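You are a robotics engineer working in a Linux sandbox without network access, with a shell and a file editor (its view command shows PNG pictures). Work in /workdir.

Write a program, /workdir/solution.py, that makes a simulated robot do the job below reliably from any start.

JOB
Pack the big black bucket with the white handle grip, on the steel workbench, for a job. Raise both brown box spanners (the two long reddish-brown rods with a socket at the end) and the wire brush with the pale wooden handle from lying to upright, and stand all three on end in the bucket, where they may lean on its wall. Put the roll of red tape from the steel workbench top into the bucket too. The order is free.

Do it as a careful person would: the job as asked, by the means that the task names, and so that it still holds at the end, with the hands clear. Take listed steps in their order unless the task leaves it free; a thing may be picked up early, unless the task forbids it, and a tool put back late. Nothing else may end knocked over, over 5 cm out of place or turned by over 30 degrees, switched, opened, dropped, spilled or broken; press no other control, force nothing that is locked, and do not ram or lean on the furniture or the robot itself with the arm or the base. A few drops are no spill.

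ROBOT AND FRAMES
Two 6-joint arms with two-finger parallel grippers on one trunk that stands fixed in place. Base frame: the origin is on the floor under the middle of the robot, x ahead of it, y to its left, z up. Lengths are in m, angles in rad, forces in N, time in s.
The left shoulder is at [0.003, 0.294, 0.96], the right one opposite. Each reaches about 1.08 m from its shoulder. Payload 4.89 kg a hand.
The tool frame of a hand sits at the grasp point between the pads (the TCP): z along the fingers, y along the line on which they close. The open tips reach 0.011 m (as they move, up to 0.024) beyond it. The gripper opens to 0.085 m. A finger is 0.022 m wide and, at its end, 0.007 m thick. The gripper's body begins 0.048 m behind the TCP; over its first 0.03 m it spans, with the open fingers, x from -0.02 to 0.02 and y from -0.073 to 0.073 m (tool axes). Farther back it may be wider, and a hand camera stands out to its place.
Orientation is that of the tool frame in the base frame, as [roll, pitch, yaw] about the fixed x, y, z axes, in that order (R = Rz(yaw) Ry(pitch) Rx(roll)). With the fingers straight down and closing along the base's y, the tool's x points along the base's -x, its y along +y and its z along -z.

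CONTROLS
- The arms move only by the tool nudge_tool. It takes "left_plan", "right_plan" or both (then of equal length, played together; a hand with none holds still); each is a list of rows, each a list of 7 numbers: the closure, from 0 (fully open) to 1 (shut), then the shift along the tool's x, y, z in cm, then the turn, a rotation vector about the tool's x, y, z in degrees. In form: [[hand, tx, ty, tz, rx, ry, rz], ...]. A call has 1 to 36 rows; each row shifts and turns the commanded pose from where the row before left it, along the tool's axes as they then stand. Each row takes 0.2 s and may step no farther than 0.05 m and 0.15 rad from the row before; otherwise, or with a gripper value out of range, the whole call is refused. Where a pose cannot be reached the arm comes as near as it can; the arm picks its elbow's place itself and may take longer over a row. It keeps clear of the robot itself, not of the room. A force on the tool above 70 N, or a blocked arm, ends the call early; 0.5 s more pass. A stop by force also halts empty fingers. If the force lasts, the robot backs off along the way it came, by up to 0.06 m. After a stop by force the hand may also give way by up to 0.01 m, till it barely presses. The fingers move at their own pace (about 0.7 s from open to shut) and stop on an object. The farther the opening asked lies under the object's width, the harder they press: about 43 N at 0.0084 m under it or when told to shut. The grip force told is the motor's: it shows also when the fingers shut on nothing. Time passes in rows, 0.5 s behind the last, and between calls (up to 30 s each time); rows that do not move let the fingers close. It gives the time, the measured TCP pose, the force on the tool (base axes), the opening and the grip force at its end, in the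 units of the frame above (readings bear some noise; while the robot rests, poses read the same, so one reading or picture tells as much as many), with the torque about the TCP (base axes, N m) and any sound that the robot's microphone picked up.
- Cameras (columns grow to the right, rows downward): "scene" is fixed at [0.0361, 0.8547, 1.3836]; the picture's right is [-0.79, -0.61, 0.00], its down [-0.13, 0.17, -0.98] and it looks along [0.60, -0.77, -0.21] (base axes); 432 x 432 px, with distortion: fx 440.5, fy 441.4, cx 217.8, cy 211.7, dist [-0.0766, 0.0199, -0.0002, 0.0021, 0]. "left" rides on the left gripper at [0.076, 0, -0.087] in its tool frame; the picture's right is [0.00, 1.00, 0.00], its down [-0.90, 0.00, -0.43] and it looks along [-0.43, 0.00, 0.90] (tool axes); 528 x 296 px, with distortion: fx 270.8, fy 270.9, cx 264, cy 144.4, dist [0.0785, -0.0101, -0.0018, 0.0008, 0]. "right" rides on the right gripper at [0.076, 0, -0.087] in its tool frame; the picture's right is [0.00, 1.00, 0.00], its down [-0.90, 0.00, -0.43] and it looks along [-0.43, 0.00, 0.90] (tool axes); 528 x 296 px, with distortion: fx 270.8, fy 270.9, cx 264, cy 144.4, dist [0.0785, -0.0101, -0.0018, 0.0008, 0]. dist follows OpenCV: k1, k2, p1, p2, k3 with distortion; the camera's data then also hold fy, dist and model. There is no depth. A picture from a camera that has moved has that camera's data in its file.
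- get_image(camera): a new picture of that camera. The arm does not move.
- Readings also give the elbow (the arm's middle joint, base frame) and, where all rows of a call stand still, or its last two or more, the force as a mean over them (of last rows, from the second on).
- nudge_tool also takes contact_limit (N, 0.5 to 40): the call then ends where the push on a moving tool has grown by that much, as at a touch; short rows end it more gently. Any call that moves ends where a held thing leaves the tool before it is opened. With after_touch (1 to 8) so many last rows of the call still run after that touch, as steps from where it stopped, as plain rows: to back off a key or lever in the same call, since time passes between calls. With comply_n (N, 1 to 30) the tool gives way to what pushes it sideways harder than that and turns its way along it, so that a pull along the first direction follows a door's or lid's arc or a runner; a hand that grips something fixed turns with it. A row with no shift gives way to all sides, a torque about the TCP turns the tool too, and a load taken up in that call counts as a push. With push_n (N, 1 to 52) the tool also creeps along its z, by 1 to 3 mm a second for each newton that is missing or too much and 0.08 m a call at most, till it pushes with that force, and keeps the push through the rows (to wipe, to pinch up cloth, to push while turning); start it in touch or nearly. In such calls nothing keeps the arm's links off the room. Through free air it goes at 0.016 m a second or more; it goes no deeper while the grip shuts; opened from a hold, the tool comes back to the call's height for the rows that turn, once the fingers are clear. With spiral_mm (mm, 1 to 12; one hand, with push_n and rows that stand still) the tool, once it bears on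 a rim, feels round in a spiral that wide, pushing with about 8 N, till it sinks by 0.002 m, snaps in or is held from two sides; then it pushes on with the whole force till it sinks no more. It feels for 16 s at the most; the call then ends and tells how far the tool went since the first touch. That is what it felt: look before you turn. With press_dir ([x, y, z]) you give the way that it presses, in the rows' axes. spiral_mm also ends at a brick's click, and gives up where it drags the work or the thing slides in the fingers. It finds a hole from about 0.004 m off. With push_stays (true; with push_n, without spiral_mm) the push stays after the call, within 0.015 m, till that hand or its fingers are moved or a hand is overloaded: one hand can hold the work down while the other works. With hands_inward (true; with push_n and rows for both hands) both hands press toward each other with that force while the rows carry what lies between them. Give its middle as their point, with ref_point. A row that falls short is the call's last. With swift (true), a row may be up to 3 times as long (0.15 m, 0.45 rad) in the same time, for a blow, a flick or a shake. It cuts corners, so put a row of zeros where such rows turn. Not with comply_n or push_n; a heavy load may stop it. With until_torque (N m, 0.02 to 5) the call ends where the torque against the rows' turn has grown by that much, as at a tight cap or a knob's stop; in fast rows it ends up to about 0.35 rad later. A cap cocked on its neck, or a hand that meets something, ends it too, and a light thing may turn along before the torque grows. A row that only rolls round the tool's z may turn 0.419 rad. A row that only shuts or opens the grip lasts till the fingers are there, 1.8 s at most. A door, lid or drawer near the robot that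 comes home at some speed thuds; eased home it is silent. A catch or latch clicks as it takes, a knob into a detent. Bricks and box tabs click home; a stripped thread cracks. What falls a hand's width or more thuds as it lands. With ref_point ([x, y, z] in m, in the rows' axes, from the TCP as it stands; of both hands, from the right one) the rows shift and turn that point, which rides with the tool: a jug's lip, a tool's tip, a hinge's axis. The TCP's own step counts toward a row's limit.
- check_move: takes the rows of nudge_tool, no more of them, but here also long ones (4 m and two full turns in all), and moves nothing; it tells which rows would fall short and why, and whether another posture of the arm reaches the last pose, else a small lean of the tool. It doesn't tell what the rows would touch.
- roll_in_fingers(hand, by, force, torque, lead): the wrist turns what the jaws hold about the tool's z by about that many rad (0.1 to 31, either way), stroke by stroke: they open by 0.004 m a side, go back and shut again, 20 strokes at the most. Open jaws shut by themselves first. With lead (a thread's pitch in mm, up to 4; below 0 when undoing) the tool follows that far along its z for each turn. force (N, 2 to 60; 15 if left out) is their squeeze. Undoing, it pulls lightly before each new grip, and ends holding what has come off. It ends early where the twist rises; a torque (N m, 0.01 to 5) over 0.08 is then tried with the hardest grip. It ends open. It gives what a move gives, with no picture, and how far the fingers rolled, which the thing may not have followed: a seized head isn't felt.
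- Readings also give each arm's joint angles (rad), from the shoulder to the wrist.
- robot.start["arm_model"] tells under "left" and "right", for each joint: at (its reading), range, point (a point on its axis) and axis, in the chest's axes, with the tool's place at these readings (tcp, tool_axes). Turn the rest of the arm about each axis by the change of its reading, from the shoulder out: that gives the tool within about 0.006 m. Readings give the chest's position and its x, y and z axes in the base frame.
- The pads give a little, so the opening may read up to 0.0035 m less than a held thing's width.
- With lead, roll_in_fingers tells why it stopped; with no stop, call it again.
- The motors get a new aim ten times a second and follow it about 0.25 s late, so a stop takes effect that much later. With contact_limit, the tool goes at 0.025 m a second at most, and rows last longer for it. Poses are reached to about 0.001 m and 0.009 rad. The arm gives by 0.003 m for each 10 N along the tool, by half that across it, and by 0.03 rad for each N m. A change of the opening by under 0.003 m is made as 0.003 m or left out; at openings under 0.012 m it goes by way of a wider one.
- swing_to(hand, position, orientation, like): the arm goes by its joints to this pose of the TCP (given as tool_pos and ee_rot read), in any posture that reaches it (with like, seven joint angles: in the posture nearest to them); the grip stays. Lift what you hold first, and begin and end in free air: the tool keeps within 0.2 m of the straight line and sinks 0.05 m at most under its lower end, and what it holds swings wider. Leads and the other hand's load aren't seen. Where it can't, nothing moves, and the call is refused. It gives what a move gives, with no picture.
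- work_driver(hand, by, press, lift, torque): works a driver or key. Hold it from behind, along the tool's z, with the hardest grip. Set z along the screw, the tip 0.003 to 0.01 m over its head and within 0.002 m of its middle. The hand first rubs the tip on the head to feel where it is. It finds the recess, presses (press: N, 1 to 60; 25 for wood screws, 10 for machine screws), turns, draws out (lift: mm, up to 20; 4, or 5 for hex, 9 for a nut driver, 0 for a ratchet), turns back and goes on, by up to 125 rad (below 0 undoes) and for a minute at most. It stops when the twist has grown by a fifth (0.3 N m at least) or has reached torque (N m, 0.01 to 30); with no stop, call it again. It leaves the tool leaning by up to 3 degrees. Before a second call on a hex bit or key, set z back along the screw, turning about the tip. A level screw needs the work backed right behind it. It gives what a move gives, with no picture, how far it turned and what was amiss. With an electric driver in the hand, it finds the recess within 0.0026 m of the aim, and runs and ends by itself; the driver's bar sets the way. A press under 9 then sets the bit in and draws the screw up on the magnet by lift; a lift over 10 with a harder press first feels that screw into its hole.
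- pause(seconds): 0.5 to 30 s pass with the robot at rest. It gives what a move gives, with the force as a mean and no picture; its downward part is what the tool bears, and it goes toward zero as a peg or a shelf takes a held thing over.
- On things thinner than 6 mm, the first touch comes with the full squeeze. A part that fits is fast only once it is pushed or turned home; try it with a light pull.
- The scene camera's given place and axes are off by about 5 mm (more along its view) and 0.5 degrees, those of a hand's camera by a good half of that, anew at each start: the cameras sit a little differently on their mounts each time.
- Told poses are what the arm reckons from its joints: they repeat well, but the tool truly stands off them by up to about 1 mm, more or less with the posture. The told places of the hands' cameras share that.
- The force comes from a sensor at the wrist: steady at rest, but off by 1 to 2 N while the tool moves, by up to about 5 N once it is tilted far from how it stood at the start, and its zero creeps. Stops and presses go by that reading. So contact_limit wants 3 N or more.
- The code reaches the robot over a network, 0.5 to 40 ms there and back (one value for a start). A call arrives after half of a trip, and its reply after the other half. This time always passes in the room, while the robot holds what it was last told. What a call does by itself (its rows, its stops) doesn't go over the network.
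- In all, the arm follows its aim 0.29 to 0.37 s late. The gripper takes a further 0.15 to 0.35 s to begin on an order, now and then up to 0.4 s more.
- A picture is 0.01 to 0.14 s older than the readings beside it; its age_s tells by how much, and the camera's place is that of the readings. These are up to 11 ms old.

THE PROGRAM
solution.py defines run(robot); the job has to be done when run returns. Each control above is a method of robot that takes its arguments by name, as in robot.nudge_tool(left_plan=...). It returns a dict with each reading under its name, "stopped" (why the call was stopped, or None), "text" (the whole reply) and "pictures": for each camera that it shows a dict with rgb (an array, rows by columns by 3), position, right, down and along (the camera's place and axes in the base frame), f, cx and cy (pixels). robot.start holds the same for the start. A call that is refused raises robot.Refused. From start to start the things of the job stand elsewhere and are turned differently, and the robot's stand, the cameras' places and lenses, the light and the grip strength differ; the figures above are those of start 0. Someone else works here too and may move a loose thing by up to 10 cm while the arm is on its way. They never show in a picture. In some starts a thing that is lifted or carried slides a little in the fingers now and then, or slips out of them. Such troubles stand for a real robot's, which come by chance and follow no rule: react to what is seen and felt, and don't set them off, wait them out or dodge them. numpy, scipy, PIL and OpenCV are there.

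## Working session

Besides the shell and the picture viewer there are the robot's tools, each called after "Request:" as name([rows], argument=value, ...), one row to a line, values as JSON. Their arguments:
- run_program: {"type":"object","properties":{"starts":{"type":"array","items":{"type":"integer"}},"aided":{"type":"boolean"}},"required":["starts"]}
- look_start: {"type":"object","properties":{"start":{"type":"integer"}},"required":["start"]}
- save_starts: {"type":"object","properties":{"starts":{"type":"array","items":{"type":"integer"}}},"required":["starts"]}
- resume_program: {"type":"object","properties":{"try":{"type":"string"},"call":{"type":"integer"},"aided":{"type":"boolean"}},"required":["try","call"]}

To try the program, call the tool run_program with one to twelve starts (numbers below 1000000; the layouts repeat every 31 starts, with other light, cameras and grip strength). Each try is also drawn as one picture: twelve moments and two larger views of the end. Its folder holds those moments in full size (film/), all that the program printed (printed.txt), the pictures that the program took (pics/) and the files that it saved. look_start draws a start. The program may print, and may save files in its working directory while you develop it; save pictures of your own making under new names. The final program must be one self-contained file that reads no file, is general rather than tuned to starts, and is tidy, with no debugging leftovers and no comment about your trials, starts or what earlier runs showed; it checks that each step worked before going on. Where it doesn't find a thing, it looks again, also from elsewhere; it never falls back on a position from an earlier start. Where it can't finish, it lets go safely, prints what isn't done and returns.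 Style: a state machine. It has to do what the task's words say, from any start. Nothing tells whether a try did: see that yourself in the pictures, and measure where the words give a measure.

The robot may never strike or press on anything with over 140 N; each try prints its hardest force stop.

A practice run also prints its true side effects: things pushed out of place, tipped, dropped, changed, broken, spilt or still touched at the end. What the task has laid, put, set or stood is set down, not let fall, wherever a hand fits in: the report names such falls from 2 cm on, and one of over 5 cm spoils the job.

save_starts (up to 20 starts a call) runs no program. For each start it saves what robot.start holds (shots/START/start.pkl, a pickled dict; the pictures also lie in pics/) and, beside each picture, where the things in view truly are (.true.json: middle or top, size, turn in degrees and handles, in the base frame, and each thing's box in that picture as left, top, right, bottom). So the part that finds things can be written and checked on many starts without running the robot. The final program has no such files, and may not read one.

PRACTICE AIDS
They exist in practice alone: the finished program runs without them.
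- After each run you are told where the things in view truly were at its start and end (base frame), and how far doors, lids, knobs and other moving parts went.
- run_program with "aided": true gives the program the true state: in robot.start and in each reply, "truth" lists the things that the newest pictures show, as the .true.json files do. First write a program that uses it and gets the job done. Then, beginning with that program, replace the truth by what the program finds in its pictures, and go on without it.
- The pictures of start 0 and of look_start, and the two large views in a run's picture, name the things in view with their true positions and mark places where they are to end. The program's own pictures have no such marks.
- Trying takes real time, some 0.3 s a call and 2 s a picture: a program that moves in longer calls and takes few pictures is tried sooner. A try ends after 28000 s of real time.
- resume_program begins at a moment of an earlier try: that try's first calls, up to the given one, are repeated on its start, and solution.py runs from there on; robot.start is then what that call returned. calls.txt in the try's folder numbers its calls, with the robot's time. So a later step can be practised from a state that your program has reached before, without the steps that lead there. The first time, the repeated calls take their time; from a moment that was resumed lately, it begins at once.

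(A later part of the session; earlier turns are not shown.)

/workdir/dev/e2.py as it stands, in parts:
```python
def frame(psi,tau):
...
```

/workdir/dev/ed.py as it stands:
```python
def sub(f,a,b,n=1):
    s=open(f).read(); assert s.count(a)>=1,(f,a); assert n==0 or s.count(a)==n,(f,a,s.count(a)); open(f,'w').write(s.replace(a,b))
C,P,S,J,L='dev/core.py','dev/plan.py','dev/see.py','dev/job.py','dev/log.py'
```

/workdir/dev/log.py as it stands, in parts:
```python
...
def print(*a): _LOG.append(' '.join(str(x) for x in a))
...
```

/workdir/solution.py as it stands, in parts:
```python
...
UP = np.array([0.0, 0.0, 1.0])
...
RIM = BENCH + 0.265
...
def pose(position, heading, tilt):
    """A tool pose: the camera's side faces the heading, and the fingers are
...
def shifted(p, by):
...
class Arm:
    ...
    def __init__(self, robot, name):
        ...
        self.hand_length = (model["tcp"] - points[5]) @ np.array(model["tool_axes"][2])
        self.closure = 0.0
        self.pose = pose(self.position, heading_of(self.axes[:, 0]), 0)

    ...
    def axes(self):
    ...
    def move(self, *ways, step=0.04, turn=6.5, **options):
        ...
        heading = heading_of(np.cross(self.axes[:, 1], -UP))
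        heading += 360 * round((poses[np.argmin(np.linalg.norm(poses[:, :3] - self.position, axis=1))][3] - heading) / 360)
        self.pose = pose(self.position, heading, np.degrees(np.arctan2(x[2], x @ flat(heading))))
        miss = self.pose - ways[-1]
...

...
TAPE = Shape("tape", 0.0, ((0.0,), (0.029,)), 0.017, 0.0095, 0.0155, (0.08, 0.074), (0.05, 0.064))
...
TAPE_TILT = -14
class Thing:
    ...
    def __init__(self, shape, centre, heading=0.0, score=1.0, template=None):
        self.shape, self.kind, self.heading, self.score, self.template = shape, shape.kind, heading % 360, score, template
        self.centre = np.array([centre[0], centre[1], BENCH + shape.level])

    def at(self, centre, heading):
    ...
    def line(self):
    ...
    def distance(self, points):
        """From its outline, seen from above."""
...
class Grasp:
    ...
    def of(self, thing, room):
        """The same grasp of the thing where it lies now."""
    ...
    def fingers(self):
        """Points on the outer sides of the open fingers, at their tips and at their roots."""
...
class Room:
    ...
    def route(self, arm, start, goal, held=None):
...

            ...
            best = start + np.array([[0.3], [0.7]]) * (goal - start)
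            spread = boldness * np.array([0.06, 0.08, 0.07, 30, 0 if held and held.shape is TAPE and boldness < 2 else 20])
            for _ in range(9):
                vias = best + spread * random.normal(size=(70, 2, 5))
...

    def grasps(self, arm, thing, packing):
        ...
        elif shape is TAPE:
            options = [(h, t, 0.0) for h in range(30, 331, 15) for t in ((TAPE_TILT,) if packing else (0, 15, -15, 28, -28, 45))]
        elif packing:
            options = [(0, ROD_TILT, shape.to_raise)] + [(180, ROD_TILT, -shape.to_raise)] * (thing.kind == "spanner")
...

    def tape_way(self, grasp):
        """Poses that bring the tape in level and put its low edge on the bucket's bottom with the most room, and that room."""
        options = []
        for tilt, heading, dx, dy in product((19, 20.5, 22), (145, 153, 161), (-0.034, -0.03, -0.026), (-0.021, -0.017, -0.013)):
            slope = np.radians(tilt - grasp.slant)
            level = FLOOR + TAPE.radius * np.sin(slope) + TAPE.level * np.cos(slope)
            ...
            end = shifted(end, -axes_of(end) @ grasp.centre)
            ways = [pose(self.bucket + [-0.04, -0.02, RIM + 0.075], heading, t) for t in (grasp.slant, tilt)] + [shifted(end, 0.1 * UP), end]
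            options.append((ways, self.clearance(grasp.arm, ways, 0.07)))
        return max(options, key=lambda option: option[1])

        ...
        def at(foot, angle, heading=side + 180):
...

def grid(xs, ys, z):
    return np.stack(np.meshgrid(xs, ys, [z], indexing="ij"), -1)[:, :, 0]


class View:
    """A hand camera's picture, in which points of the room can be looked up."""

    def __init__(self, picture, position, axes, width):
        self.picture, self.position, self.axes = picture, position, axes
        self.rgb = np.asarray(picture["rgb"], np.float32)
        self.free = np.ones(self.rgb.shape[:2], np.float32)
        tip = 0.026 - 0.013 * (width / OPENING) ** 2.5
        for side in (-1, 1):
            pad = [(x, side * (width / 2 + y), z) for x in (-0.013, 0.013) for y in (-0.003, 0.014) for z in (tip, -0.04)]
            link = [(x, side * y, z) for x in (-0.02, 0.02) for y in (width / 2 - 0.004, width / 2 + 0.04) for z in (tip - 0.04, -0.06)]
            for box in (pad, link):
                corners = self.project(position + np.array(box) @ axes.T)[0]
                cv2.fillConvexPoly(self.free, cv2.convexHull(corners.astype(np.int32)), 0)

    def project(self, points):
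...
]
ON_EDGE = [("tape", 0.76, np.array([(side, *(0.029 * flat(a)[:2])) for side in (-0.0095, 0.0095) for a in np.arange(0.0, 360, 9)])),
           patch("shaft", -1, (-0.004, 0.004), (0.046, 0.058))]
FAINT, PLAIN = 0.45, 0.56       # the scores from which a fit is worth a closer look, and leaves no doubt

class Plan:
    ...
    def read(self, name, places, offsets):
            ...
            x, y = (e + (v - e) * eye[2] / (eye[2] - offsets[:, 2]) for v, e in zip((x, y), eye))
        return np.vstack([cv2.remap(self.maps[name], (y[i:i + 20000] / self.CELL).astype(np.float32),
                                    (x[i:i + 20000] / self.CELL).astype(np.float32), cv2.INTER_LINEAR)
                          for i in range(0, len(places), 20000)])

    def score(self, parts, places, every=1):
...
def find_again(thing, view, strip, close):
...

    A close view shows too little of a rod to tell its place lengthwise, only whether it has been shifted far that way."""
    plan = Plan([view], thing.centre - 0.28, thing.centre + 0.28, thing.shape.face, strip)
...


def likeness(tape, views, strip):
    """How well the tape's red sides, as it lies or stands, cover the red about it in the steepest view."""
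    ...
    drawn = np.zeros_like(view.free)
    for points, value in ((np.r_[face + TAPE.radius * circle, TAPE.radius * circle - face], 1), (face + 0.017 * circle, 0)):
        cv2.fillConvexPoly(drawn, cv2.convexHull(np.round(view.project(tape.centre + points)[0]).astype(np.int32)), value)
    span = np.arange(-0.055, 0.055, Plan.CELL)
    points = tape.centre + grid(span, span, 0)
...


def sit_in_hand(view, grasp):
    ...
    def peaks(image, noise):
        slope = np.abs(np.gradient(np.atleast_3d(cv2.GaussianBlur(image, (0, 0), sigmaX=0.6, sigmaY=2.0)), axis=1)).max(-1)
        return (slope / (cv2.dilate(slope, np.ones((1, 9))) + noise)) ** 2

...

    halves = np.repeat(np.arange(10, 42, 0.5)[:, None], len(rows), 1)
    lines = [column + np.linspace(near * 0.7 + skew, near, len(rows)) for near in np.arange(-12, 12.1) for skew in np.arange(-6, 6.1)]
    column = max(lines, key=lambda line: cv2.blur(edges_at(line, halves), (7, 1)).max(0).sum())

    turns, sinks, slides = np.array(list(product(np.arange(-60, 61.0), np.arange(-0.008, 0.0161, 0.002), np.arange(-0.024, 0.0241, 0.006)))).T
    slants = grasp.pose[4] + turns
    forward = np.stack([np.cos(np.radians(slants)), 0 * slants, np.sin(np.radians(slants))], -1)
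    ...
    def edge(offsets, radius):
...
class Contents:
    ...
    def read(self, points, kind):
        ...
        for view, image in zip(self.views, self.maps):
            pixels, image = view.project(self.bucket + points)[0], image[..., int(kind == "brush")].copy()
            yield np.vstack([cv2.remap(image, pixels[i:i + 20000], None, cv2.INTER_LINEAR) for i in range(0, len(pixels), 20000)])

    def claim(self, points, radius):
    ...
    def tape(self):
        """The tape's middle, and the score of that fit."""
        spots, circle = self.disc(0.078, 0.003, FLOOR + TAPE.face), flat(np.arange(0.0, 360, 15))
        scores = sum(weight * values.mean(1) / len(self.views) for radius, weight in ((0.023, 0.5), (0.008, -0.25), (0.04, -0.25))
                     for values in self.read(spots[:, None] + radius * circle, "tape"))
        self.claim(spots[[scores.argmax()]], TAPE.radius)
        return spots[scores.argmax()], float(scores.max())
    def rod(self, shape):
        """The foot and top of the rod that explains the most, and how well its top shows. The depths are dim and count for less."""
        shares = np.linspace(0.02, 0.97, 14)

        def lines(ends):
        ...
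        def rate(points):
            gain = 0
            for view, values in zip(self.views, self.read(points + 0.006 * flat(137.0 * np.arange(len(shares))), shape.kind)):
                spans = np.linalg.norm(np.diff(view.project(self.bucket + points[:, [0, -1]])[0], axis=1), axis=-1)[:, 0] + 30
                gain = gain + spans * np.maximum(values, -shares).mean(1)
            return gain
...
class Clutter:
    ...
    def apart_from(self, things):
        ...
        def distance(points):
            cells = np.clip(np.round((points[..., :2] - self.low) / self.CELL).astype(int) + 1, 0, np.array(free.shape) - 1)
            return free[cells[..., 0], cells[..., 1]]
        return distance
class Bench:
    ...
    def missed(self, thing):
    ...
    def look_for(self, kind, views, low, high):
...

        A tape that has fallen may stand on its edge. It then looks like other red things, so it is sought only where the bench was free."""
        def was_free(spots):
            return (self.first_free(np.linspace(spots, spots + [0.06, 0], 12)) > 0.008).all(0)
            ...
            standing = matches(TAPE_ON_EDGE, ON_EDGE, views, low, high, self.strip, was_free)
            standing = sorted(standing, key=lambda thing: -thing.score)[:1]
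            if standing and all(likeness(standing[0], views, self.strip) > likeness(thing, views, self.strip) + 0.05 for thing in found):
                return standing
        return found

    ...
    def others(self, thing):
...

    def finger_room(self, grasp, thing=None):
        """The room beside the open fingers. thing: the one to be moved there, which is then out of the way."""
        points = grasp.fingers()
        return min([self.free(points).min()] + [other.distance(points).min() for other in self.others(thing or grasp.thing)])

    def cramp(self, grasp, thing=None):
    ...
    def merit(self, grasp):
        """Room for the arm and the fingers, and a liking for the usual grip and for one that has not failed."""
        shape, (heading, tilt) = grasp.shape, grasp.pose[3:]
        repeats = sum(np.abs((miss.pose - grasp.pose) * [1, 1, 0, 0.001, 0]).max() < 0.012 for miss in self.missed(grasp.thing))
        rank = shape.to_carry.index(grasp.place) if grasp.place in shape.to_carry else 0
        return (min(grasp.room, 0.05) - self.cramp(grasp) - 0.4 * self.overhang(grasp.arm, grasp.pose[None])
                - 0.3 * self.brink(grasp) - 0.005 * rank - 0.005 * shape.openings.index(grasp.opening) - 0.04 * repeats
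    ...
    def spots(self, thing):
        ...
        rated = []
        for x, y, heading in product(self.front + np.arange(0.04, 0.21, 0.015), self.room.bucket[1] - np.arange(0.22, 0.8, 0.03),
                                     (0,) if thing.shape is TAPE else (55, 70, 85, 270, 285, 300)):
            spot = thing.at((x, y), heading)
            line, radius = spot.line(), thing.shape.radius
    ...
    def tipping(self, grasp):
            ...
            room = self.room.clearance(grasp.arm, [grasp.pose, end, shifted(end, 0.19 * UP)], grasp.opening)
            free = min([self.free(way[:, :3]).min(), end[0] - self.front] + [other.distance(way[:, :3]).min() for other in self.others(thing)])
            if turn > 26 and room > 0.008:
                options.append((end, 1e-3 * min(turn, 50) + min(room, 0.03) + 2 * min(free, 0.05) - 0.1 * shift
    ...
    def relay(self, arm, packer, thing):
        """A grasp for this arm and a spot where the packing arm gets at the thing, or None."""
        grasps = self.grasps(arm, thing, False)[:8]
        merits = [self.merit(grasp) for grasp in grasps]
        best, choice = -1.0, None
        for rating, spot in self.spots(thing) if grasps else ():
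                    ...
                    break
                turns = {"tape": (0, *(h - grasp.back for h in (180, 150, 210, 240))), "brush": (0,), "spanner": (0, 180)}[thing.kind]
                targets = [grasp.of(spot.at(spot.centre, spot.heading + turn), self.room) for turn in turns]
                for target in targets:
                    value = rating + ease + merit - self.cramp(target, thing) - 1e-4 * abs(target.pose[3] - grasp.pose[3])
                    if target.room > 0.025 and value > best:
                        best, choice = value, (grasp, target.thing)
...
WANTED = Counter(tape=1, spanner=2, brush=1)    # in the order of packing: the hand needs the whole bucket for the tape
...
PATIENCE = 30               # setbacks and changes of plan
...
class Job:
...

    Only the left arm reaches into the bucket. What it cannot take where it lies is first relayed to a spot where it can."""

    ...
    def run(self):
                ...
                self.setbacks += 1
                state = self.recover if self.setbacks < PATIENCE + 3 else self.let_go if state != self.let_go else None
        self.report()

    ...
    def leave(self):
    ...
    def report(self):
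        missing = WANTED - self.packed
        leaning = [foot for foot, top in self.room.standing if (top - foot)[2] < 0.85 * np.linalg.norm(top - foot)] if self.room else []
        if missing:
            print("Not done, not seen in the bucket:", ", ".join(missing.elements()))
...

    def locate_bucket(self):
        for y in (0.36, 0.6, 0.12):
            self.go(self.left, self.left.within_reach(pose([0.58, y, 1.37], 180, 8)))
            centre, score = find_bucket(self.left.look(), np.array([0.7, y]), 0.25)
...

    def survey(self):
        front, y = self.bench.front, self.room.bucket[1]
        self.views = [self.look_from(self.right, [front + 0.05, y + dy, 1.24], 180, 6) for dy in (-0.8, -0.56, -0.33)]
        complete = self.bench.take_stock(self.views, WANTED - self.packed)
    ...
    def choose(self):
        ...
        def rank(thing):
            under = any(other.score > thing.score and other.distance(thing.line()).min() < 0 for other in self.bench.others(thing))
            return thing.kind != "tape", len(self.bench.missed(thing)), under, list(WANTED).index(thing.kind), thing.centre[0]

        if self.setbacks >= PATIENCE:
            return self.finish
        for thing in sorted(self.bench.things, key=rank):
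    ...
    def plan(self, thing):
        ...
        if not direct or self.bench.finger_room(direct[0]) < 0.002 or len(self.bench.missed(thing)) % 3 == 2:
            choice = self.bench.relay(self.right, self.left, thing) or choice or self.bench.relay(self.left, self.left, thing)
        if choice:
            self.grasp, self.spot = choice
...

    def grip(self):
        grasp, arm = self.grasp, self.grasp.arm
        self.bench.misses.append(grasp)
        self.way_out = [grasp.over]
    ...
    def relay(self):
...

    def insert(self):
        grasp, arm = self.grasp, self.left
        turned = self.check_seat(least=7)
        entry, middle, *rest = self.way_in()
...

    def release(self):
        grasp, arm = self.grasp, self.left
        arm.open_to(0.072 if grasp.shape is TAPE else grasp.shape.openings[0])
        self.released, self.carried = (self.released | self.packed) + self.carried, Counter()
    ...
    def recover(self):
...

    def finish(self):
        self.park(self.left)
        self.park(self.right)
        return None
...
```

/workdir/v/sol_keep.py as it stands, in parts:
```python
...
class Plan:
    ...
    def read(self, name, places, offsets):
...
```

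View /workdir/runs/023_start130/film.png

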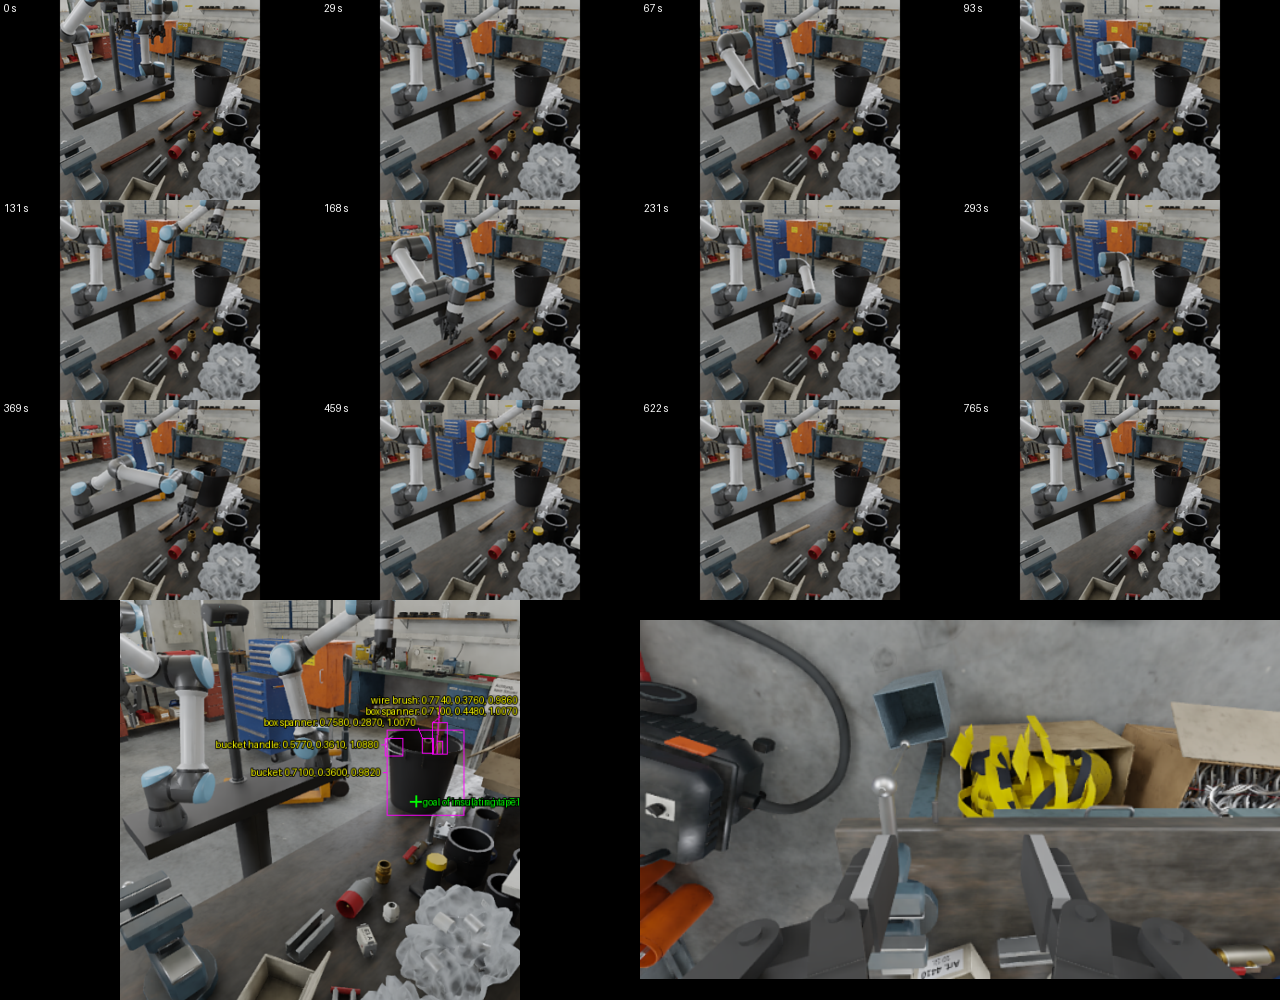

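```bash
cd /workdir && cat dev/t40.py; echo ------; cat dev/t41.py; echo ------; grep -E "T [0-9]+ (tape|bucket)|Setback|plan " runs/021_start119/log.txt | cut -c1-170 | head -40; sed -n 1,200p dev/log.py | head -90
```

```text
exec(open('dev/t21.py').read().split("if __name__")[0])
import glob,time
class R: start=pickle.load(open(sorted(glob.glob('shots/*/start.pkl'))[0],'rb'))
j=Job(R)
for bx in (.66,.71):
  j.room=Room(np.array([bx,.361,0])); j.bench=b=Bench(j.room); b.free=lambda p:np.minimum(b.front+.3-p[...,0],p[...,0]-b.front+.05)
  ys=np.arange(.04,.66,.03)
  for x in bx+np.arange(-.08,.19,.03):
    o=''
    for y in ys:
        if np.hypot(x-bx,y-.361)<.133: o+=' '; continue
        th=Thing(TAPE,(x,y)); b.things=[th]
        o+='L' if j.room.grasps(j.left,th,True) else 'r' if j.room.grasps(j.right,th,False) else 'l' if j.room.grasps(j.left,th,False) else '.'
    o+='   '
    for y in ys[:9]:
        if np.hypot(x-bx,y-.361)<.133: o+=' '; continue
        n=0
        for h in range(0,180,45):
            th=Thing(TAPE_ON_EDGE,(x,y),h); b.things=[th]; n+=j.plan(th)
        o+=str(n)
    print('%.2f'%x,o)
  print()
------
exec(open('dev/t21.py').read().split("if __name__")[0])
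import glob,time
class R: start=pickle.load(open(sorted(glob.glob('shots/*/start.pkl'))[0],'rb'))
j=Job(R)
for bx,by in ((.66,.41),(.76,.31)):
  room=Room(np.array([bx,by,0])); print('bucket',bx,by)
  for a in (225,250,270,290,310,330):
    o='%d '%a
    for r in (.135,.15,.17):
        th=Thing(TAPE,room.bucket+r*flat(float(a))); o+=' | r%.3f'%r
        for t in (-28,-35,45,57):
            o+=' %3.0f'%(1000*max(Grasp(arm,th,h,t,0,.074).choose_approach(room).room for h in range(30,331,15) for arm in(j.right,j.left)))
    print(o)
------
      T 2 bucket [0.66, 0.41, 0.982] yaw -90.0 tilt 0 [0.85, 1.115]
      T 2 tape [0.621, 0.201, 0.859] yaw 133.0 tilt 0 [0.85, 0.869]
[16 33s] plan right tape (0.621 0.200) 0 s0.65 [  0.621   0.2     0.875 300.    -28.   ] place 0.0 open 0.08 room 0.049 fingers 0.020 -> tape (0.662 0.041) 0 s0.65
      T 21 tape [0.664, 0.239, 0.859] yaw 130.0 tilt 0 [0.85, 0.869]
Setback: the tape at (0.62, 0.20) is no longer there
      T 25 tape [0.675, 0.248, 0.859] yaw 130.0 tilt 0 [0.85, 0.869]
[29 59s] plan right tape EDGE (0.668 0.236) 77 s0.63 [  0.668   0.236   0.885 256.8   -28.   ] place 0.0 open 0.08 room 0.024 fingers 0.009 -> tape (0.662 0.041) 0 s0.65
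Setback: the tape is not in the fingers
Setback: the right hand fell short of its goal
      T 43 tape [0.69, 0.265, 0.859] yaw 130.0 tilt 0 [0.85, 0.869]
[47 92s] plan NONE for tape EDGE (0.680 0.251) 56 s0.64
[47 92s] plan right spanner (0.759 -0.036) 90 s0.59 [  0.759  -0.036   0.879 270.     20.   ] place 0.0 open 0.044 room 0.139 fingers 0.043 -> spanner (0.737 0.041) 85 s0
[92 202s] plan right tape EDGE (0.683 0.254) 89 s0.64 [  0.683   0.254   0.885 268.8   -28.   ] place 0.0 open 0.074 room 0.012 fingers 0.003 -> None
Setback: the tape is not in the fingers
Setback: the right hand fell short of its goal
      T 106 bucket [0.659, 0.414, 0.982] yaw -90.0 tilt 0 [0.85, 1.115]
      T 106 tape [0.685, 0.28, 0.859] yaw 125.0 tilt 0 [0.85, 0.869]
[110 237s] plan NONE for tape EDGE (0.679 0.270) 73 s0.65
[110 237s] plan right spanner (0.762 -0.366) 90 s0.63 [ 0.762 -0.366  0.879 90.4   20.   ] place 0.0 open 0.044 room 0.267 fingers 0.037 -> spanner (0.767 -0.289) 90 s0.6
[155 353s] plan NONE for tape EDGE (0.677 0.269) 20 s0.66
[155 353s] plan right brush (0.642 -0.102) 113 s0.85 [  0.653  -0.128   0.891 112.6    20.   ] place -0.028 open 0.05 room 0.231 fingers 0.066 -> brush (0.677 0.014) 85 s
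[200 461s] plan NONE for tape EDGE (0.677 0.270) 18 s0.67
[214 496s] plan NONE for tape EDGE (0.676 0.267) 37 s0.67
[228 530s] plan NONE for tape EDGE (0.679 0.268) 87 s0.66

import pickle as _pk, traceback as _tb
np.set_printoptions(suppress=True, precision=4, linewidth=200)
_K={'box spanner':'spanner','wire brush':'brush','insulating tape':'tape','bucket':'bucket'}
import builtins as _bi
_LOG=[]; _S={}
def print(*a): _LOG.append(' '.join(str(x) for x in a))
def _note(*w): print('[%d %.0fs]'%(_S['spy'].n,_S['spy'].t),*w)
_LIE={TAPE_ON_EDGE:' EDGE',BRUSH_ON_BACK:' BACK',BRUSH_ON_SIDE:' SIDE'}
def _t(t): return t and '%s%s (%.3f %.3f) %.0f s%.2f'%(t.kind,_LIE.get(t.shape,''),*t.centre[:2],t.heading,t.score)
class _Spy:
    def __init__(s,r): s._r=r; s.n=0; s.t=0; s.truth=[]; s.shots=[]; s.last=r.start; s.known={}; s.reads=[]; s.state=''
    def __getattr__(s,k):
        v=getattr(s._r,k)
        if k in('start','Refused') or not callable(v): return v
        def f(**kw):
            o=v(**kw); s.n+=1; s.t=o.get('time',s.t)
            if 'time' in o:
                s.last=o; s.reads.append(dict({q:w for q,w in o.items() if q not in('pictures','text','truth')},n=s.n,state=s.state))
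            if o.get('stopped'):
                a='left' if 'left_plan' in kw else 'right'
                print('   !! call' if 'contact_limit' not in kw else '   .. touch',s.n,o['stopped'][:60],o[a+'_tool_pos'],o[a+'_wrist_force'])
            snd=[l for l in o.get('text','').split('\n') if 'sound' in l or 'heard' in l or 'thud' in l]
            if snd: print('   ~~ call',s.n,snd)
            if k=='get_image':
                s.truth=[t for t in o.get('truth') or [] if t['name'] in _K]
                c=kw['camera']
                if c!='scene': s.shots.append(dict(n=s.n,cam=c,pic=o['pictures'][c],pos=np.array(s.last[c+'_tool_pos']),axes=Rotation.from_euler('xyz',s.last[c+'_ee_rot']).as_matrix(),width=s.last[c+'_gripper_width'],truth=s.truth,state=s.state))
                for t in s.truth:
                    key=(tuple(t['centre']),t['yaw'],t['tilt'])
                    old=s.known.setdefault(t['name'],[])
                    if not any(np.abs(np.array(key[0])-o_[0]).max()<0.003 and abs(key[2]-o_[2])<2 for o_ in old):
                        old.append(key); print('      T',s.n,_K[t['name']],t['centre'],'yaw',t['yaw'],'tilt',t['tilt'],t['foot_top_z'])
            return o
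        return f
def _after(owner,name,tell):
    f=owner[name] if isinstance(owner,dict) else getattr(owner,name)
    def g(*a,**k):
        o=f(*a,**k); w=tell(o,*a,**k)
        if w: _note(name,w)
        return o
    owner.__setitem__(name,g) if isinstance(owner,dict) else setattr(owner,name,g)
def _state(name):
    f=getattr(Job,name)
    def g(s): _S['spy'].state=name; _note('==',name); return f(s)
    setattr(Job,name,g)
for _n in 'locate_bucket inspect survey search choose approach grip lay_flat relay carry insert insert_anew release recover let_go finish'.split(): _state(_n)
_G=globals()
_after(_G,'find_bucket',lambda o,*a:'%s %.2f'%(o[0][:2],o[1]))
_after(_G,'find_again',lambda o,t,*a,**k:'%s %s %s'%('close' if k.get('close') else 'over',_t(o),o and np.round(1000*(o.centre-t.centre)[:2])))
_after(Bench,'look_for',lambda o,*a,**k:str([_t(t) for t in o]))
_after(_G,'sit_in_hand',lambda o,v,g:'%.0f fit %.2f %s'%(o[1]-g.pose[4],o[2],np.round(1000*(o[0]-g.centre))))
_after(Contents,'tape',lambda o,*a:'%s %.2f'%(np.round(o[0],3).tolist(),o[1]))
_after(Contents,'rod',lambda o,s,sh:'%s %s %.2f'%(sh.kind,np.round(o[0],3).tolist(),o[1]))
_after(Job,'plan',lambda o,s,t:'%s %s %s place %s open %s room %.3f fingers %.3f -> %s'%(s.grasp.arm.name,_t(t),np.round(s.grasp.pose,3),s.grasp.place,s.grasp.opening,s.grasp.room,s.bench.finger_room(s.grasp),_t(s.spot)) if o else 'NONE for '+_t(t))
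_after(Job,'way_in',lambda o,s:'%s room %.3f'%(np.round(o[-1],3),s.room.clearance(s.left,o[1:],.07 if s.grasp.shape is TAPE else s.grasp.opening)))
_after(Arm,'open_to',lambda o,s,w:w==0 and 'width %.4f at %s'%(s.width,np.round(s.pose,3)))
def run(robot):
    _S['spy']=spy=_Spy(robot); j=Job(spy)
    if robot.start['time']>1:
        _init=Bench.__init__
        def init(b,room): _init(b,room); b.first_free=lambda p:b.front+0.3-p[...,0]
        Bench.__init__=init
        for a in(j.left,j.right):
            x=a.axes[:,0]; h=heading_of(np.cross(a.axes[:,1],-UP)); a.pose=pose(a.position,h,np.degrees(np.arctan2(x[2],x@flat(h))))
    try: j.run()
    except Exception: _tb.print_exc(); print(_tb.format_exc())
    _pk.dump(spy.shots,open('shots.pkl','wb'))
    _pk.dump(spy.reads,open('reads.pkl','wb'))
    open('log.txt','w').write('\n'.join(_LOG)+'\n')
    _bi.print('packed',sum(j.packed.values()),'setbacks',j.setbacks,'CRASH' if any('Traceback' in l for l in _LOG) else '')
```

```bash
cd /workdir && sed -i 's/for t in (-28,-35,45,57)/for t in (-28,45,57,66)/; s/(225,250,270,290,310,330)/(225,250,270,290,310,330,0,90)/' dev/t41.py && time python3 dev/t41.py; python3 - <<'E'
# all disturbances seen so far: thing moved without the robot touching
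import glob,re
for f in sorted(glob.glob('/workdir/runs/0[12]*/log.txt')):
    L=open(f).read().split('\n'); b=None; first=None; 
    for l in L:
        m=re.match(r'\s+T (\d+) (\w+) \[([-\d.]+), ([-\d.]+), ([-\d.]+)\]',l)
        if 'open_to width' in l: break
        if m:
            p=tuple(map(float,m.groups()[2:]))
            if m[2]=='bucket' and not b: b=p
            if m[2]=='tape':
                if first is None: first=p
                elif b: print(f.split('/')[3],'tape moved by %.3f; from bucket %.3f -> %.3f'%(((p[0]-first[0])**2+(p[1]-first[1])**2)**.5,((b[0]-first[0])**2+(b[1]-first[1])**2)**.5,((p[0]-b[0])**2+(p[1]-b[1])**2)**.5),p)
E
```

```text
bucket 0.66 0.41
225  | r0.135  -2  -5   1   1 | r0.150  10   4  16  16 | r0.170  27  19  36  36
250  | r0.135  -2  -5   1   1 | r0.150  10   4  16  16 | r0.170  27  19  35  36
270  | r0.135  -2  -5  -0   1 | r0.150  10   4  16  16 | r0.170  27  19  35  35
290  | r0.135  -4  -5   1   1 | r0.150   9   4  16  14 | r0.170  25  19  35  36
310  | r0.135 -20 -11  -6  -6 | r0.150  -8  -0   4   9 | r0.170  -1  16  19  22
330  | r0.135 -35 -25 -20 -20 | r0.150 -27 -24 -16 -14 | r0.170 -22 -12   3  -0
0  | r0.135 -33 -32 -22 -22 | r0.150 -28 -27 -22 -21 | r0.170 -24 -27 -13  -9
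90  | r0.135  -2  -5   1   1 | r0.150  10   4  16  16 | r0.170  27  19  35  36
bucket 0.76 0.31
225  | r0.135  -2  -5   1   1 | r0.150  10   4  15  16 | r0.170  27  19  34  36
250  | r0.135  -2  -5   1   1 | r0.150  10   4  16  16 | r0.170  27  19  35  36
270  | r0.135  -2  -5   1   1 | r0.150  10   4  16  16 | r0.170  27  19  36  36
290  | r0.135  -4  -6  -0   1 | r0.150   9   3  14  16 | r0.170  25  18  32  33
310  | r0.135 -23 -11  -8  -8 | r0.150 -19  -7  -3  -3 | r0.170 -13  12  19  17
330  | r0.135 -44 -27 -20 -21 | r0.150 -44 -28 -22 -18 | r0.170 -47 -25 -10  -9
0  | r0.135 -42 -42 -36 -25 | r0.150 -42 -41 -26 -23 | r0.170 -44 -43 -22 -22
90  | r0.135  -2  -5   1   1 | r0.150  10   4  16  16 | r0.170  27  19  35  36
015_start11 tape moved by 0.001; from bucket 0.311 -> 0.312 (0.636, 0.107, 1.049)
015_start11 tape moved by 0.285; from bucket 0.311 -> 0.047 (0.667, 0.391, 1.18)
015_start11 tape moved by 0.283; from bucket 0.311 -> 0.031 (0.69, 0.386, 0.976)
015_start11 tape moved by 0.283; from bucket 0.311 -> 0.033 (0.688, 0.386, 0.878)
015_start11 tape moved by 0.289; from bucket 0.311 -> 0.028 (0.689, 0.392, 0.863)
015_start13 tape moved by 0.208; from bucket 0.204 -> 0.397 (0.658, -0.087, 1.051)
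015_start13 tape moved by 0.209; from bucket 0.204 -> 0.398 (0.658, -0.088, 0.859)
015_start13 tape moved by 0.189; from bucket 0.204 -> 0.374 (0.669, -0.064, 1.048)
015_start13 tape moved by 0.181; from bucket 0.204 -> 0.051 (0.611, 0.295, 1.181)
015_start13 tape moved by 0.180; from bucket 0.204 -> 0.033 (0.632, 0.292, 0.977)
015_start13 tape moved by 0.180; from bucket 0.204 -> 0.032 (0.633, 0.292, 0.878)
015_start13 tape moved by 0.179; from bucket 0.204 -> 0.036 (0.629, 0.291, 0.863)
015_start15 tape moved by 0.147; from bucket 0.278 -> 0.402 (0.757, -0.039, 0.944)
015_start15 tape moved by 0.146; from bucket 0.278 -> 0.402 (0.756, -0.039, 0.859)
015_start15 tape moved by 0.148; from bucket 0.278 -> 0.403 (0.757, -0.04, 1.048)
015_start15 tape moved by 0.262; from bucket 0.278 -> 0.052 (0.66, 0.345, 1.182)
015_start15 tape moved by 0.261; from bucket 0.278 -> 0.034 (0.68, 0.345, 0.979)
015_start15 tape moved by 0.261; from bucket 0.278 -> 0.034 (0.68, 0.345, 0.879)
015_start15 tape moved by 0.265; from bucket 0.278 -> 0.033 (0.679, 0.349, 0.863)
015_start3 tape moved by 0.225; from bucket 0.237 -> 0.404 (0.679, -0.093, 1.05)
015_start3 tape moved by 0.222; from bucket 0.237 -> 0.403 (0.683, -0.092, 0.859)
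015_start3 tape moved by 0.223; from bucket 0.237 -> 0.405 (0.683, -0.094, 1.049)
015_start3 tape moved by 0.247; from bucket 0.237 -> 0.049 (0.663, 0.295, 1.182)
015_start3 tape moved by 0.232; from bucket 0.237 -> 0.030 (0.686, 0.292, 0.977)
015_start3 tape moved by 0.233; from bucket 0.237 -> 0.029 (0.686, 0.293, 0.878)
015_start3 tape moved by 0.235; from bucket 0.237 -> 0.030 (0.684, 0.295, 0.863)
015_start7 tape moved by 0.102; from bucket 0.260 -> 0.336 (0.671, 0.024, 0.859)
015_start7 tape moved by 0.103; from bucket 0.260 -> 0.337 (0.672, 0.023, 1.049)
015_start7 tape moved by 0.240; from bucket 0.260 -> 0.047 (0.615, 0.345, 1.183)
015_start7 tape moved by 0.240; from bucket 0.260 -> 0.031 (0.634, 0.344, 0.979)
015_start7 tape moved by 0.240; from bucket 0.260 -> 0.031 (0.634, 0.344, 0.878)
015_start7 tape moved by 0.240; from bucket 0.260 -> 0.028 (0.638, 0.343, 0.863)
015_start8 tape moved by 0.107; from bucket 0.278 -> 0.373 (0.761, -0.063, 0.943)
015_start8 tape moved by 0.106; from bucket 0.278 -> 0.372 (0.76, -0.062, 0.859)
015_start8 tape moved by 0.076; from bucket 0.278 -> 0.352 (0.727, -0.04, 1.048)
015_start8 tape moved by 0.263; from bucket 0.278 -> 0.052 (0.709, 0.298, 1.188)
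015_start8 tape moved by 0.261; from bucket 0.278 -> 0.033 (0.73, 0.296, 0.982)
015_start8 tape moved by 0.262; from bucket 0.278 -> 0.032 (0.731, 0.297, 0.88)
015_start8 tape moved by 0.265; from bucket 0.278 -> 0.037 (0.724, 0.3, 0.863)
016_start16 tape moved by 0.063; from bucket 0.257 -> 0.194 (0.695, 0.167, 0.859)
016_start18 tape moved by 0.022; from bucket 0.363 -> 0.345 (0.787, 0.039, 0.859)
016_start21 tape moved by 0.067; from bucket 0.229 -> 0.237 (0.817, 0.148, 0.86)
016_start21 tape moved by 0.078; from bucket 0.229 -> 0.241 (0.828, 0.15, 0.859)
016_start30 tape moved by 0.099; from bucket 0.199 -> 0.263 (0.835, 0.058, 0.859)
017_start110 tape moved by 0.077; from bucket 0.199 -> 0.179 (0.815, 0.215, 0.859)
021_start119 tape moved by 0.057; from bucket 0.213 -> 0.171 (0.664, 0.239, 0.859)
021_start119 tape moved by 0.072; from bucket 0.213 -> 0.163 (0.675, 0.248, 0.859)
021_start122 tape moved by 0.055; from bucket 0.248 -> 0.214 (0.751, 0.2, 0.859)
023_start126 tape moved by 0.063; from bucket 0.253 -> 0.235 (0.686, 0.126, 0.86)
023_start126 tape moved by 0.098; from bucket 0.253 -> 0.233 (0.72, 0.135, 0.859)
023_start131 tape moved by 0.060; from bucket 0.260 -> 0.311 (0.634, 0.05, 0.859)
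023_start131 tape moved by 0.077; from bucket 0.260 -> 0.326 (0.641, 0.035, 0.859)
real	0m32.753s
user	0m32.500s
sys	0m0.077s
```

```bash
cd /workdir && cat dev/build.sh; sh dev/build.sh final; head -30 solution.py; awk 'length>120{c++} length>130{d++} END{print c,d,NR}' solution.py; awk 'length>120{print NR": "length}' solution.py | tr '\n' ' '; python3 -m pyflakes solution.py 2>&1 | head; python3 -m flake8 --version; python3 -m black --version
```

```text
cd /workdir; cat dev/core.py dev/plan.py dev/see.py dev/job.py > solution.py; [ "$1" = final ] || cat dev/log.py >> solution.py; python3 -m py_compile solution.py
from collections import Counter
from dataclasses import dataclass, replace
from itertools import product

import cv2
import numpy as np
from scipy.spatial.transform import Rotation

UP = np.array([0.0, 0.0, 1.0])

# The bench and the things, in m.
BENCH = 0.85
FLOOR = BENCH + 0.004          # the bucket's inner bottom
RIM = BENCH + 0.265
CLUTTER = BENCH + 0.14         # loose things on the bench are no higher
FLOOR_RADIUS = 0.100
RIM_RADIUS = 0.126             # inside the rim
OPENING = 0.085


def flat(heading):
    """The level unit vector at a heading (degrees)."""
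    a = np.radians(heading)
    return np.stack([np.cos(a), np.sin(a), np.zeros_like(a)], -1)


def heading_of(v):
    return float(np.degrees(np.arctan2(v[1], v[0])) % 360)


35 12 1373
171: 123 227: 122 362: 123 378: 129 388: 127 390: 129 395: 141 438: 122 439: 136 536: 132 624: 122 642: 124 643: 122 657: 123 676: 134 679: 142 752: 130 769: 130 775: 132 787: 126 788: 126 834: 124 859: 140 867: 137 895: 125 915: 128 932: 129 964: 143 982: 134 985: 122 1005: 124 1114: 136 1181: 131 1182: 126 1202: 126 
python3.13: No module named pyflakes
python3.13: No module named flake8
python3.13: No module named black
```

```bash
cd /workdir && cp solution.py dev/v2/final_v5.py && for f in core plan see job; do cp dev/$f.py dev/v2/${f}_v5.py; done && python3 - <<'E'
exec(open('dev/ed.py').read())
def head(f,text):
    s=open(f).read(); open(f,'w').write(text+s.lstrip('\n'))
head(C,'''"""Pack the bucket: lay the roll of tape in it, and stand both box spanners and the wire brush in it.

Things are found with the hand cameras, looked at again just before they are gripped, set down by touch
and checked in the bucket afterwards. Lengths are in m and angles in degrees, in the base frame."""

''')
head(P,'''

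# Things, grasps and free ways.

''')
head(S,'''

# Seeing.

''')
head(J,'''

# The job.

''')
sub(C,'''def flat(heading):''','''# Geometry and the arms.

def flat(heading):''')
sub(C,'''        self.closure = 0.0
''','''        self.closure, self.stopped = 0.0, None
''')
sub(C,'''        heading += 360 * round((poses[np.argmin(np.linalg.norm(poses[:, :3] - self.position, axis=1))][3] - heading) / 360)
''','''        nearest = poses[np.argmin(np.linalg.norm(poses[:, :3] - self.position, axis=1))]
        heading += 360 * round((nearest[3] - heading) / 360)
''')
sub(P,'''        self.shape, self.kind, self.heading, self.score, self.template = shape, shape.kind, heading % 360, score, template
''','''        self.shape, self.kind, self.heading = shape, shape.kind, heading % 360
        self.score, self.template = score, template
''')
sub(P,'''            spread = boldness * np.array([0.06, 0.08, 0.07, 30, 0 if held and held.shape is TAPE and boldness < 2 else 20])
''','''            level = held and held.shape is TAPE and boldness < 2
            spread = boldness * np.array([0.06, 0.08, 0.07, 30, 0 if level else 20])
''')
sub(P,'''            options = [(h, t, 0.0) for h in range(30, 331, 15) for t in ((TAPE_TILT,) if packing else (0, 15, -15, 28, -28, 45))]
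''','''            tilts = (TAPE_TILT,) if packing else (0, 15, -15, 28, -28, 45)
            options = [(heading, t, 0.0) for heading in range(30, 331, 15) for t in tilts]
''')
sub(P,'''        """Poses that bring the tape in level and put its low edge on the bucket's bottom with the most room, and that room."""
        options = []
        for tilt, heading, dx, dy in product((19, 20.5, 22), (145, 153, 161), (-0.034, -0.03, -0.026), (-0.021, -0.017, -0.013)):
''','''        """Poses that bring the tape in level and put its low edge on the bottom, and the room that they leave."""
        options = []
        for tilt, heading, dx, dy in product((19, 20.5, 22), (145, 153, 161),
                                             (-0.034, -0.03, -0.026), (-0.021, -0.017, -0.013)):
''')
sub(P,'''            ways = [pose(self.bucket + [-0.04, -0.02, RIM + 0.075], heading, t) for t in (grasp.slant, tilt)] + [shifted(end, 0.1 * UP), end]
''','''            above = self.bucket + [-0.04, -0.02, RIM + 0.075]
            ways = [pose(above, heading, grasp.slant), pose(above, heading, tilt), shifted(end, 0.1 * UP), end]
''')
sub(S,'''            pad = [(x, side * (width / 2 + y), z) for x in (-0.013, 0.013) for y in (-0.003, 0.014) for z in (tip, -0.04)]
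            link = [(x, side * y, z) for x in (-0.02, 0.02) for y in (width / 2 - 0.004, width / 2 + 0.04) for z in (tip - 0.04, -0.06)]
            for box in (pad, link):
                corners = self.project(position + np.array(box) @ axes.T)[0]
''','''            pad = product((-0.013, 0.013), (-0.003, 0.014), (tip, -0.04))
            link = product((-0.02, 0.02), (-0.004, 0.04), (tip - 0.04, -0.06))
            for part in (pad, link):
                box = np.array([(x, side * (width / 2 + y), z) for x, y, z in part])
                corners = self.project(position + box @ axes.T)[0]
''')
sub(S,'''        self.free = np.ones(self.rgb.shape[:2], np.float32)
''','''        self.free = np.ones(self.rgb.shape[:2], np.float32)     # not hidden by the fingers
''')
sub(S,'''ON_EDGE = [("tape", 0.76, np.array([(side, *(0.029 * flat(a)[:2])) for side in (-0.0095, 0.0095) for a in np.arange(0.0, 360, 9)])),
''','''ON_EDGE = [("tape", 0.76, np.array([(side, *(0.029 * flat(a)[:2]))
                                    for side in (-0.0095, 0.0095) for a in np.arange(0.0, 360, 9)])),
''')
sub(S,'''    A close view shows too little of a rod to tell its place lengthwise, only whether it has been shifted far that way."""''',
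'''    A close view shows too little of a rod to tell its place lengthwise, only whether it has gone far that way."""''')
sub(S,'''    for points, value in ((np.r_[face + TAPE.radius * circle, TAPE.radius * circle - face], 1), (face + 0.017 * circle, 0)):
        cv2.fillConvexPoly(drawn, cv2.convexHull(np.round(view.project(tape.centre + points)[0]).astype(np.int32)), value)
''','''    roll, hole = np.r_[TAPE.radius * circle + face, TAPE.radius * circle - face], 0.017 * circle + face
    for points, value in ((roll, 1), (hole, 0)):
        corners = np.round(view.project(tape.centre + points)[0]).astype(np.int32)
        cv2.fillConvexPoly(drawn, cv2.convexHull(corners), value)
''')
sub(S,'''        slope = np.abs(np.gradient(np.atleast_3d(cv2.GaussianBlur(image, (0, 0), sigmaX=0.6, sigmaY=2.0)), axis=1)).max(-1)
''','''        smooth = np.atleast_3d(cv2.GaussianBlur(image, (0, 0), sigmaX=0.6, sigmaY=2.0))
        slope = np.abs(np.gradient(smooth, axis=1)).max(-1)
''')
sub(S,'''    lines = [column + np.linspace(near * 0.7 + skew, near, len(rows)) for near in np.arange(-12, 12.1) for skew in np.arange(-6, 6.1)]
''','''    lines = [column + np.linspace(near * 0.7 + skew, near, len(rows))
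             for near in np.arange(-12, 12.1) for skew in np.arange(-6, 6.1)]
''')
sub(S,'''    turns, sinks, slides = np.array(list(product(np.arange(-60, 61.0), np.arange(-0.008, 0.0161, 0.002), np.arange(-0.024, 0.0241, 0.006)))).T
''','''    seats = product(np.arange(-60, 61.0), np.arange(-0.008, 0.0161, 0.002), np.arange(-0.024, 0.0241, 0.006))
    turns, sinks, slides = np.array(list(seats)).T
''')
sub(S,'''def grid(xs, ys, z):
    return np.stack(np.meshgrid(xs, ys, [z], indexing="ij"), -1)[:, :, 0]
''','''def grid(xs, ys, z):
    return np.stack(np.meshgrid(xs, ys, [z], indexing="ij"), -1)[:, :, 0]


def look_up(image, pixels):
    """An image's values at a 2-D array of pixels (column, row), however long that is."""
    pixels = pixels.astype(np.float32)
    return np.vstack([cv2.remap(image, pixels[i:i + 20000], None, cv2.INTER_LINEAR)
                      for i in range(0, len(pixels), 20000)])
''')
sub(S,'''        return np.vstack([cv2.remap(self.maps[name], (y[i:i + 20000] / self.CELL).astype(np.float32),
                                    (x[i:i + 20000] / self.CELL).astype(np.float32), cv2.INTER_LINEAR)
                          for i in range(0, len(places), 20000)])
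''','''        return look_up(self.maps[name], np.stack([y, x], -1) / self.CELL)
''')
sub(S,'''            pixels, image = view.project(self.bucket + points)[0], image[..., int(kind == "brush")].copy()
            yield np.vstack([cv2.remap(image, pixels[i:i + 20000], None, cv2.INTER_LINEAR) for i in range(0, len(pixels), 20000)])
''','''            yield look_up(image[..., int(kind == "brush")].copy(), view.project(self.bucket + points)[0])
''')
sub(S,'''        scores = sum(weight * values.mean(1) / len(self.views) for radius, weight in ((0.023, 0.5), (0.008, -0.25), (0.04, -0.25))
''','''        scores = sum(weight * values.mean(1) / len(self.views)
                     for radius, weight in ((0.023, 0.5), (0.008, -0.25), (0.04, -0.25))
''')
sub(S,'''        """The foot and top of the rod that explains the most, and how well its top shows. The depths are dim and count for less."""''',
'''        """The foot and top of the rod that explains the most, and how well its top shows.

        The depths of the bucket are dim and count for less."""''')
sub(S,'''            gain = 0
            for view, values in zip(self.views, self.read(points + 0.006 * flat(137.0 * np.arange(len(shares))), shape.kind)):
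                spans = np.linalg.norm(np.diff(view.project(self.bucket + points[:, [0, -1]])[0], axis=1), axis=-1)[:, 0] + 30
''','''            gain, around = 0, 0.006 * flat(137.0 * np.arange(len(shares)))
            for view, values in zip(self.views, self.read(points + around, shape.kind)):
                ends = view.project(self.bucket + points[:, [0, -1]])[0]
                spans = np.linalg.norm(ends[:, 1] - ends[:, 0], axis=-1) + 30
''')
sub(S,'''            cells = np.clip(np.round((points[..., :2] - self.low) / self.CELL).astype(int) + 1, 0, np.array(free.shape) - 1)
''','''            cells = np.round((points[..., :2] - self.low) / self.CELL).astype(int) + 1
            cells = np.clip(cells, 0, np.array(free.shape) - 1)
''')
sub(J,'''        A tape that has fallen may stand on its edge. It then looks like other red things, so it is sought only where the bench was free."""''',
'''        A tape that has fallen may stand on its edge. It then looks like other red things,
        so it is sought only where the bench was free."""''')
sub(J,'''            standing = sorted(standing, key=lambda thing: -thing.score)[:1]
            if standing and all(likeness(standing[0], views, self.strip) > likeness(thing, views, self.strip) + 0.05 for thing in found):
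                return standing
''','''            best = max(standing, key=lambda thing: thing.score, default=None)
            if best and all(likeness(best, views, self.strip) > likeness(thing, views, self.strip) + 0.05
                            for thing in found):
                return [best]
''')
sub(J,'''        points = grasp.fingers()
        return min([self.free(points).min()] + [other.distance(points).min() for other in self.others(thing or grasp.thing)])
''','''        return self.room_at(grasp.fingers(), thing or grasp.thing)
''')
sub(J,'''    def finger_room(self, grasp, thing=None):''','''    def room_at(self, points, thing):
        """The least distance from these points to anything on the bench but this thing."""
        return min([self.free(points).min()] + [other.distance(points).min() for other in self.others(thing)])

    def finger_room(self, grasp, thing=None):''')
sub(J,'''        repeats = sum(np.abs((miss.pose - grasp.pose) * [1, 1, 0, 0.001, 0]).max() < 0.012 for miss in self.missed(grasp.thing))
''','''        repeats = sum(np.abs((miss.pose - grasp.pose) * [1, 1, 0, 0.001, 0]).max() < 0.012
                      for miss in self.missed(grasp.thing))
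''')
sub(J,'''        for x, y, heading in product(self.front + np.arange(0.04, 0.21, 0.015), self.room.bucket[1] - np.arange(0.22, 0.8, 0.03),
''','''        for x, y, heading in product(self.front + np.arange(0.04, 0.21, 0.015),
                                     self.room.bucket[1] - np.arange(0.22, 0.8, 0.03),
''')
sub(J,'''            free = min([self.free(way[:, :3]).min(), end[0] - self.front] + [other.distance(way[:, :3]).min() for other in self.others(thing)])
''','''            free = min(self.room_at(way[:, :3], thing), end[0] - self.front)
''')
sub(J,'''        merits = [self.merit(grasp) for grasp in grasps]
''','''        merits = [self.merit(grasp) for grasp in grasps]
''')
sub(J,'''                turns = {"tape": (0, *(h - grasp.back for h in (180, 150, 210, 240))), "brush": (0,), "spanner": (0, 180)}[thing.kind]
                targets = [grasp.of(spot.at(spot.centre, spot.heading + turn), self.room) for turn in turns]
                for target in targets:
                    value = rating + ease + merit - self.cramp(target, thing) - 1e-4 * abs(target.pose[3] - grasp.pose[3])
''','''                turns = {"tape": (0, *(heading - grasp.back for heading in (180, 150, 210, 240))),
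                         "spanner": (0, 180), "brush": (0,)}[thing.kind]
                for turn in turns:
                    target = grasp.of(spot.at(spot.centre, spot.heading + turn), self.room)
                    swing = abs(target.pose[3] - grasp.pose[3])
                    value = rating + ease + merit - self.cramp(target, thing) - 1e-4 * swing
''')
sub(J,'''    Only the left arm reaches into the bucket. What it cannot take where it lies is first relayed to a spot where it can."""''',
'''    locate_bucket -> inspect -> survey (-> search) -> choose -> approach -> grip -> carry -> insert -> release,
    then inspect again, and finish once all is seen in the bucket. Only the left arm reaches into the bucket:
    what it cannot take where it lies goes from grip to relay first. A setback in any state leads to recover."""''')
sub(J,'''                state = self.recover if self.setbacks < PATIENCE + 3 else self.let_go if state != self.let_go else None
''','''                if state == self.let_go:
                    break
                state = self.recover if self.setbacks < PATIENCE + 3 else self.let_go
''')
sub(J,'''        leaning = [foot for foot, top in self.room.standing if (top - foot)[2] < 0.85 * np.linalg.norm(top - foot)] if self.room else []
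''','''        rods = [top - foot for foot, top in self.room.standing] if self.room else []
        leaning = [rod for rod in rods if rod[2] < 0.85 * np.linalg.norm(rod)]
''')
sub(J,'''            under = any(other.score > thing.score and other.distance(thing.line()).min() < 0 for other in self.bench.others(thing))
            return thing.kind != "tape", len(self.bench.missed(thing)), under, list(WANTED).index(thing.kind), thing.centre[0]
''','''            under = any(other.score > thing.score and other.distance(thing.line()).min() < 0
                        for other in self.bench.others(thing))
            order = list(WANTED).index(thing.kind)
            return thing.kind != "tape", len(self.bench.missed(thing)), under, order, thing.centre[0]
''')
sub(J,'''            choice = self.bench.relay(self.right, self.left, thing) or choice or self.bench.relay(self.left, self.left, thing)
''','''            choice = (self.bench.relay(self.right, self.left, thing) or choice
                      or self.bench.relay(self.left, self.left, thing))
''')
# docstrings of the states
sub(J,'''    def locate_bucket(self):
''','''    def locate_bucket(self):
        """Look along the bench for the bucket's rim."""
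''')
sub(J,'''    def survey(self):
''','''    def survey(self):
        """Look over the bench for what is still to be packed."""
''')
sub(J,'''    def grip(self):
''','''    def grip(self):
        """Come close, take a last look, and close the fingers on the thing."""
''')
sub(J,'''    def insert(self):
''','''    def insert(self):
        """Lower the thing until it touches the bucket's bottom."""
''')
sub(J,'''    def release(self):
''','''    def release(self):
        """Open the hand and draw it out of the bucket."""
''')
sub(J,'''    def finish(self):
''','''    def finish(self):
        """Take both hands clear."""
''')
E
sh dev/build.sh final; awk 'length>120{print NR": "$0}' solution.py; wc -l solution.py; grep -n -i -E "start|trial|run " solution.py | grep -E '#|"""' 
```

```text
1431 solution.py
159:        """Run rows, in as many calls as they need; returns why they were stopped, if so."""
1373:        """A rod has turned in the fingers on its way down: draw it out and start from the entry that suits it now."""
```

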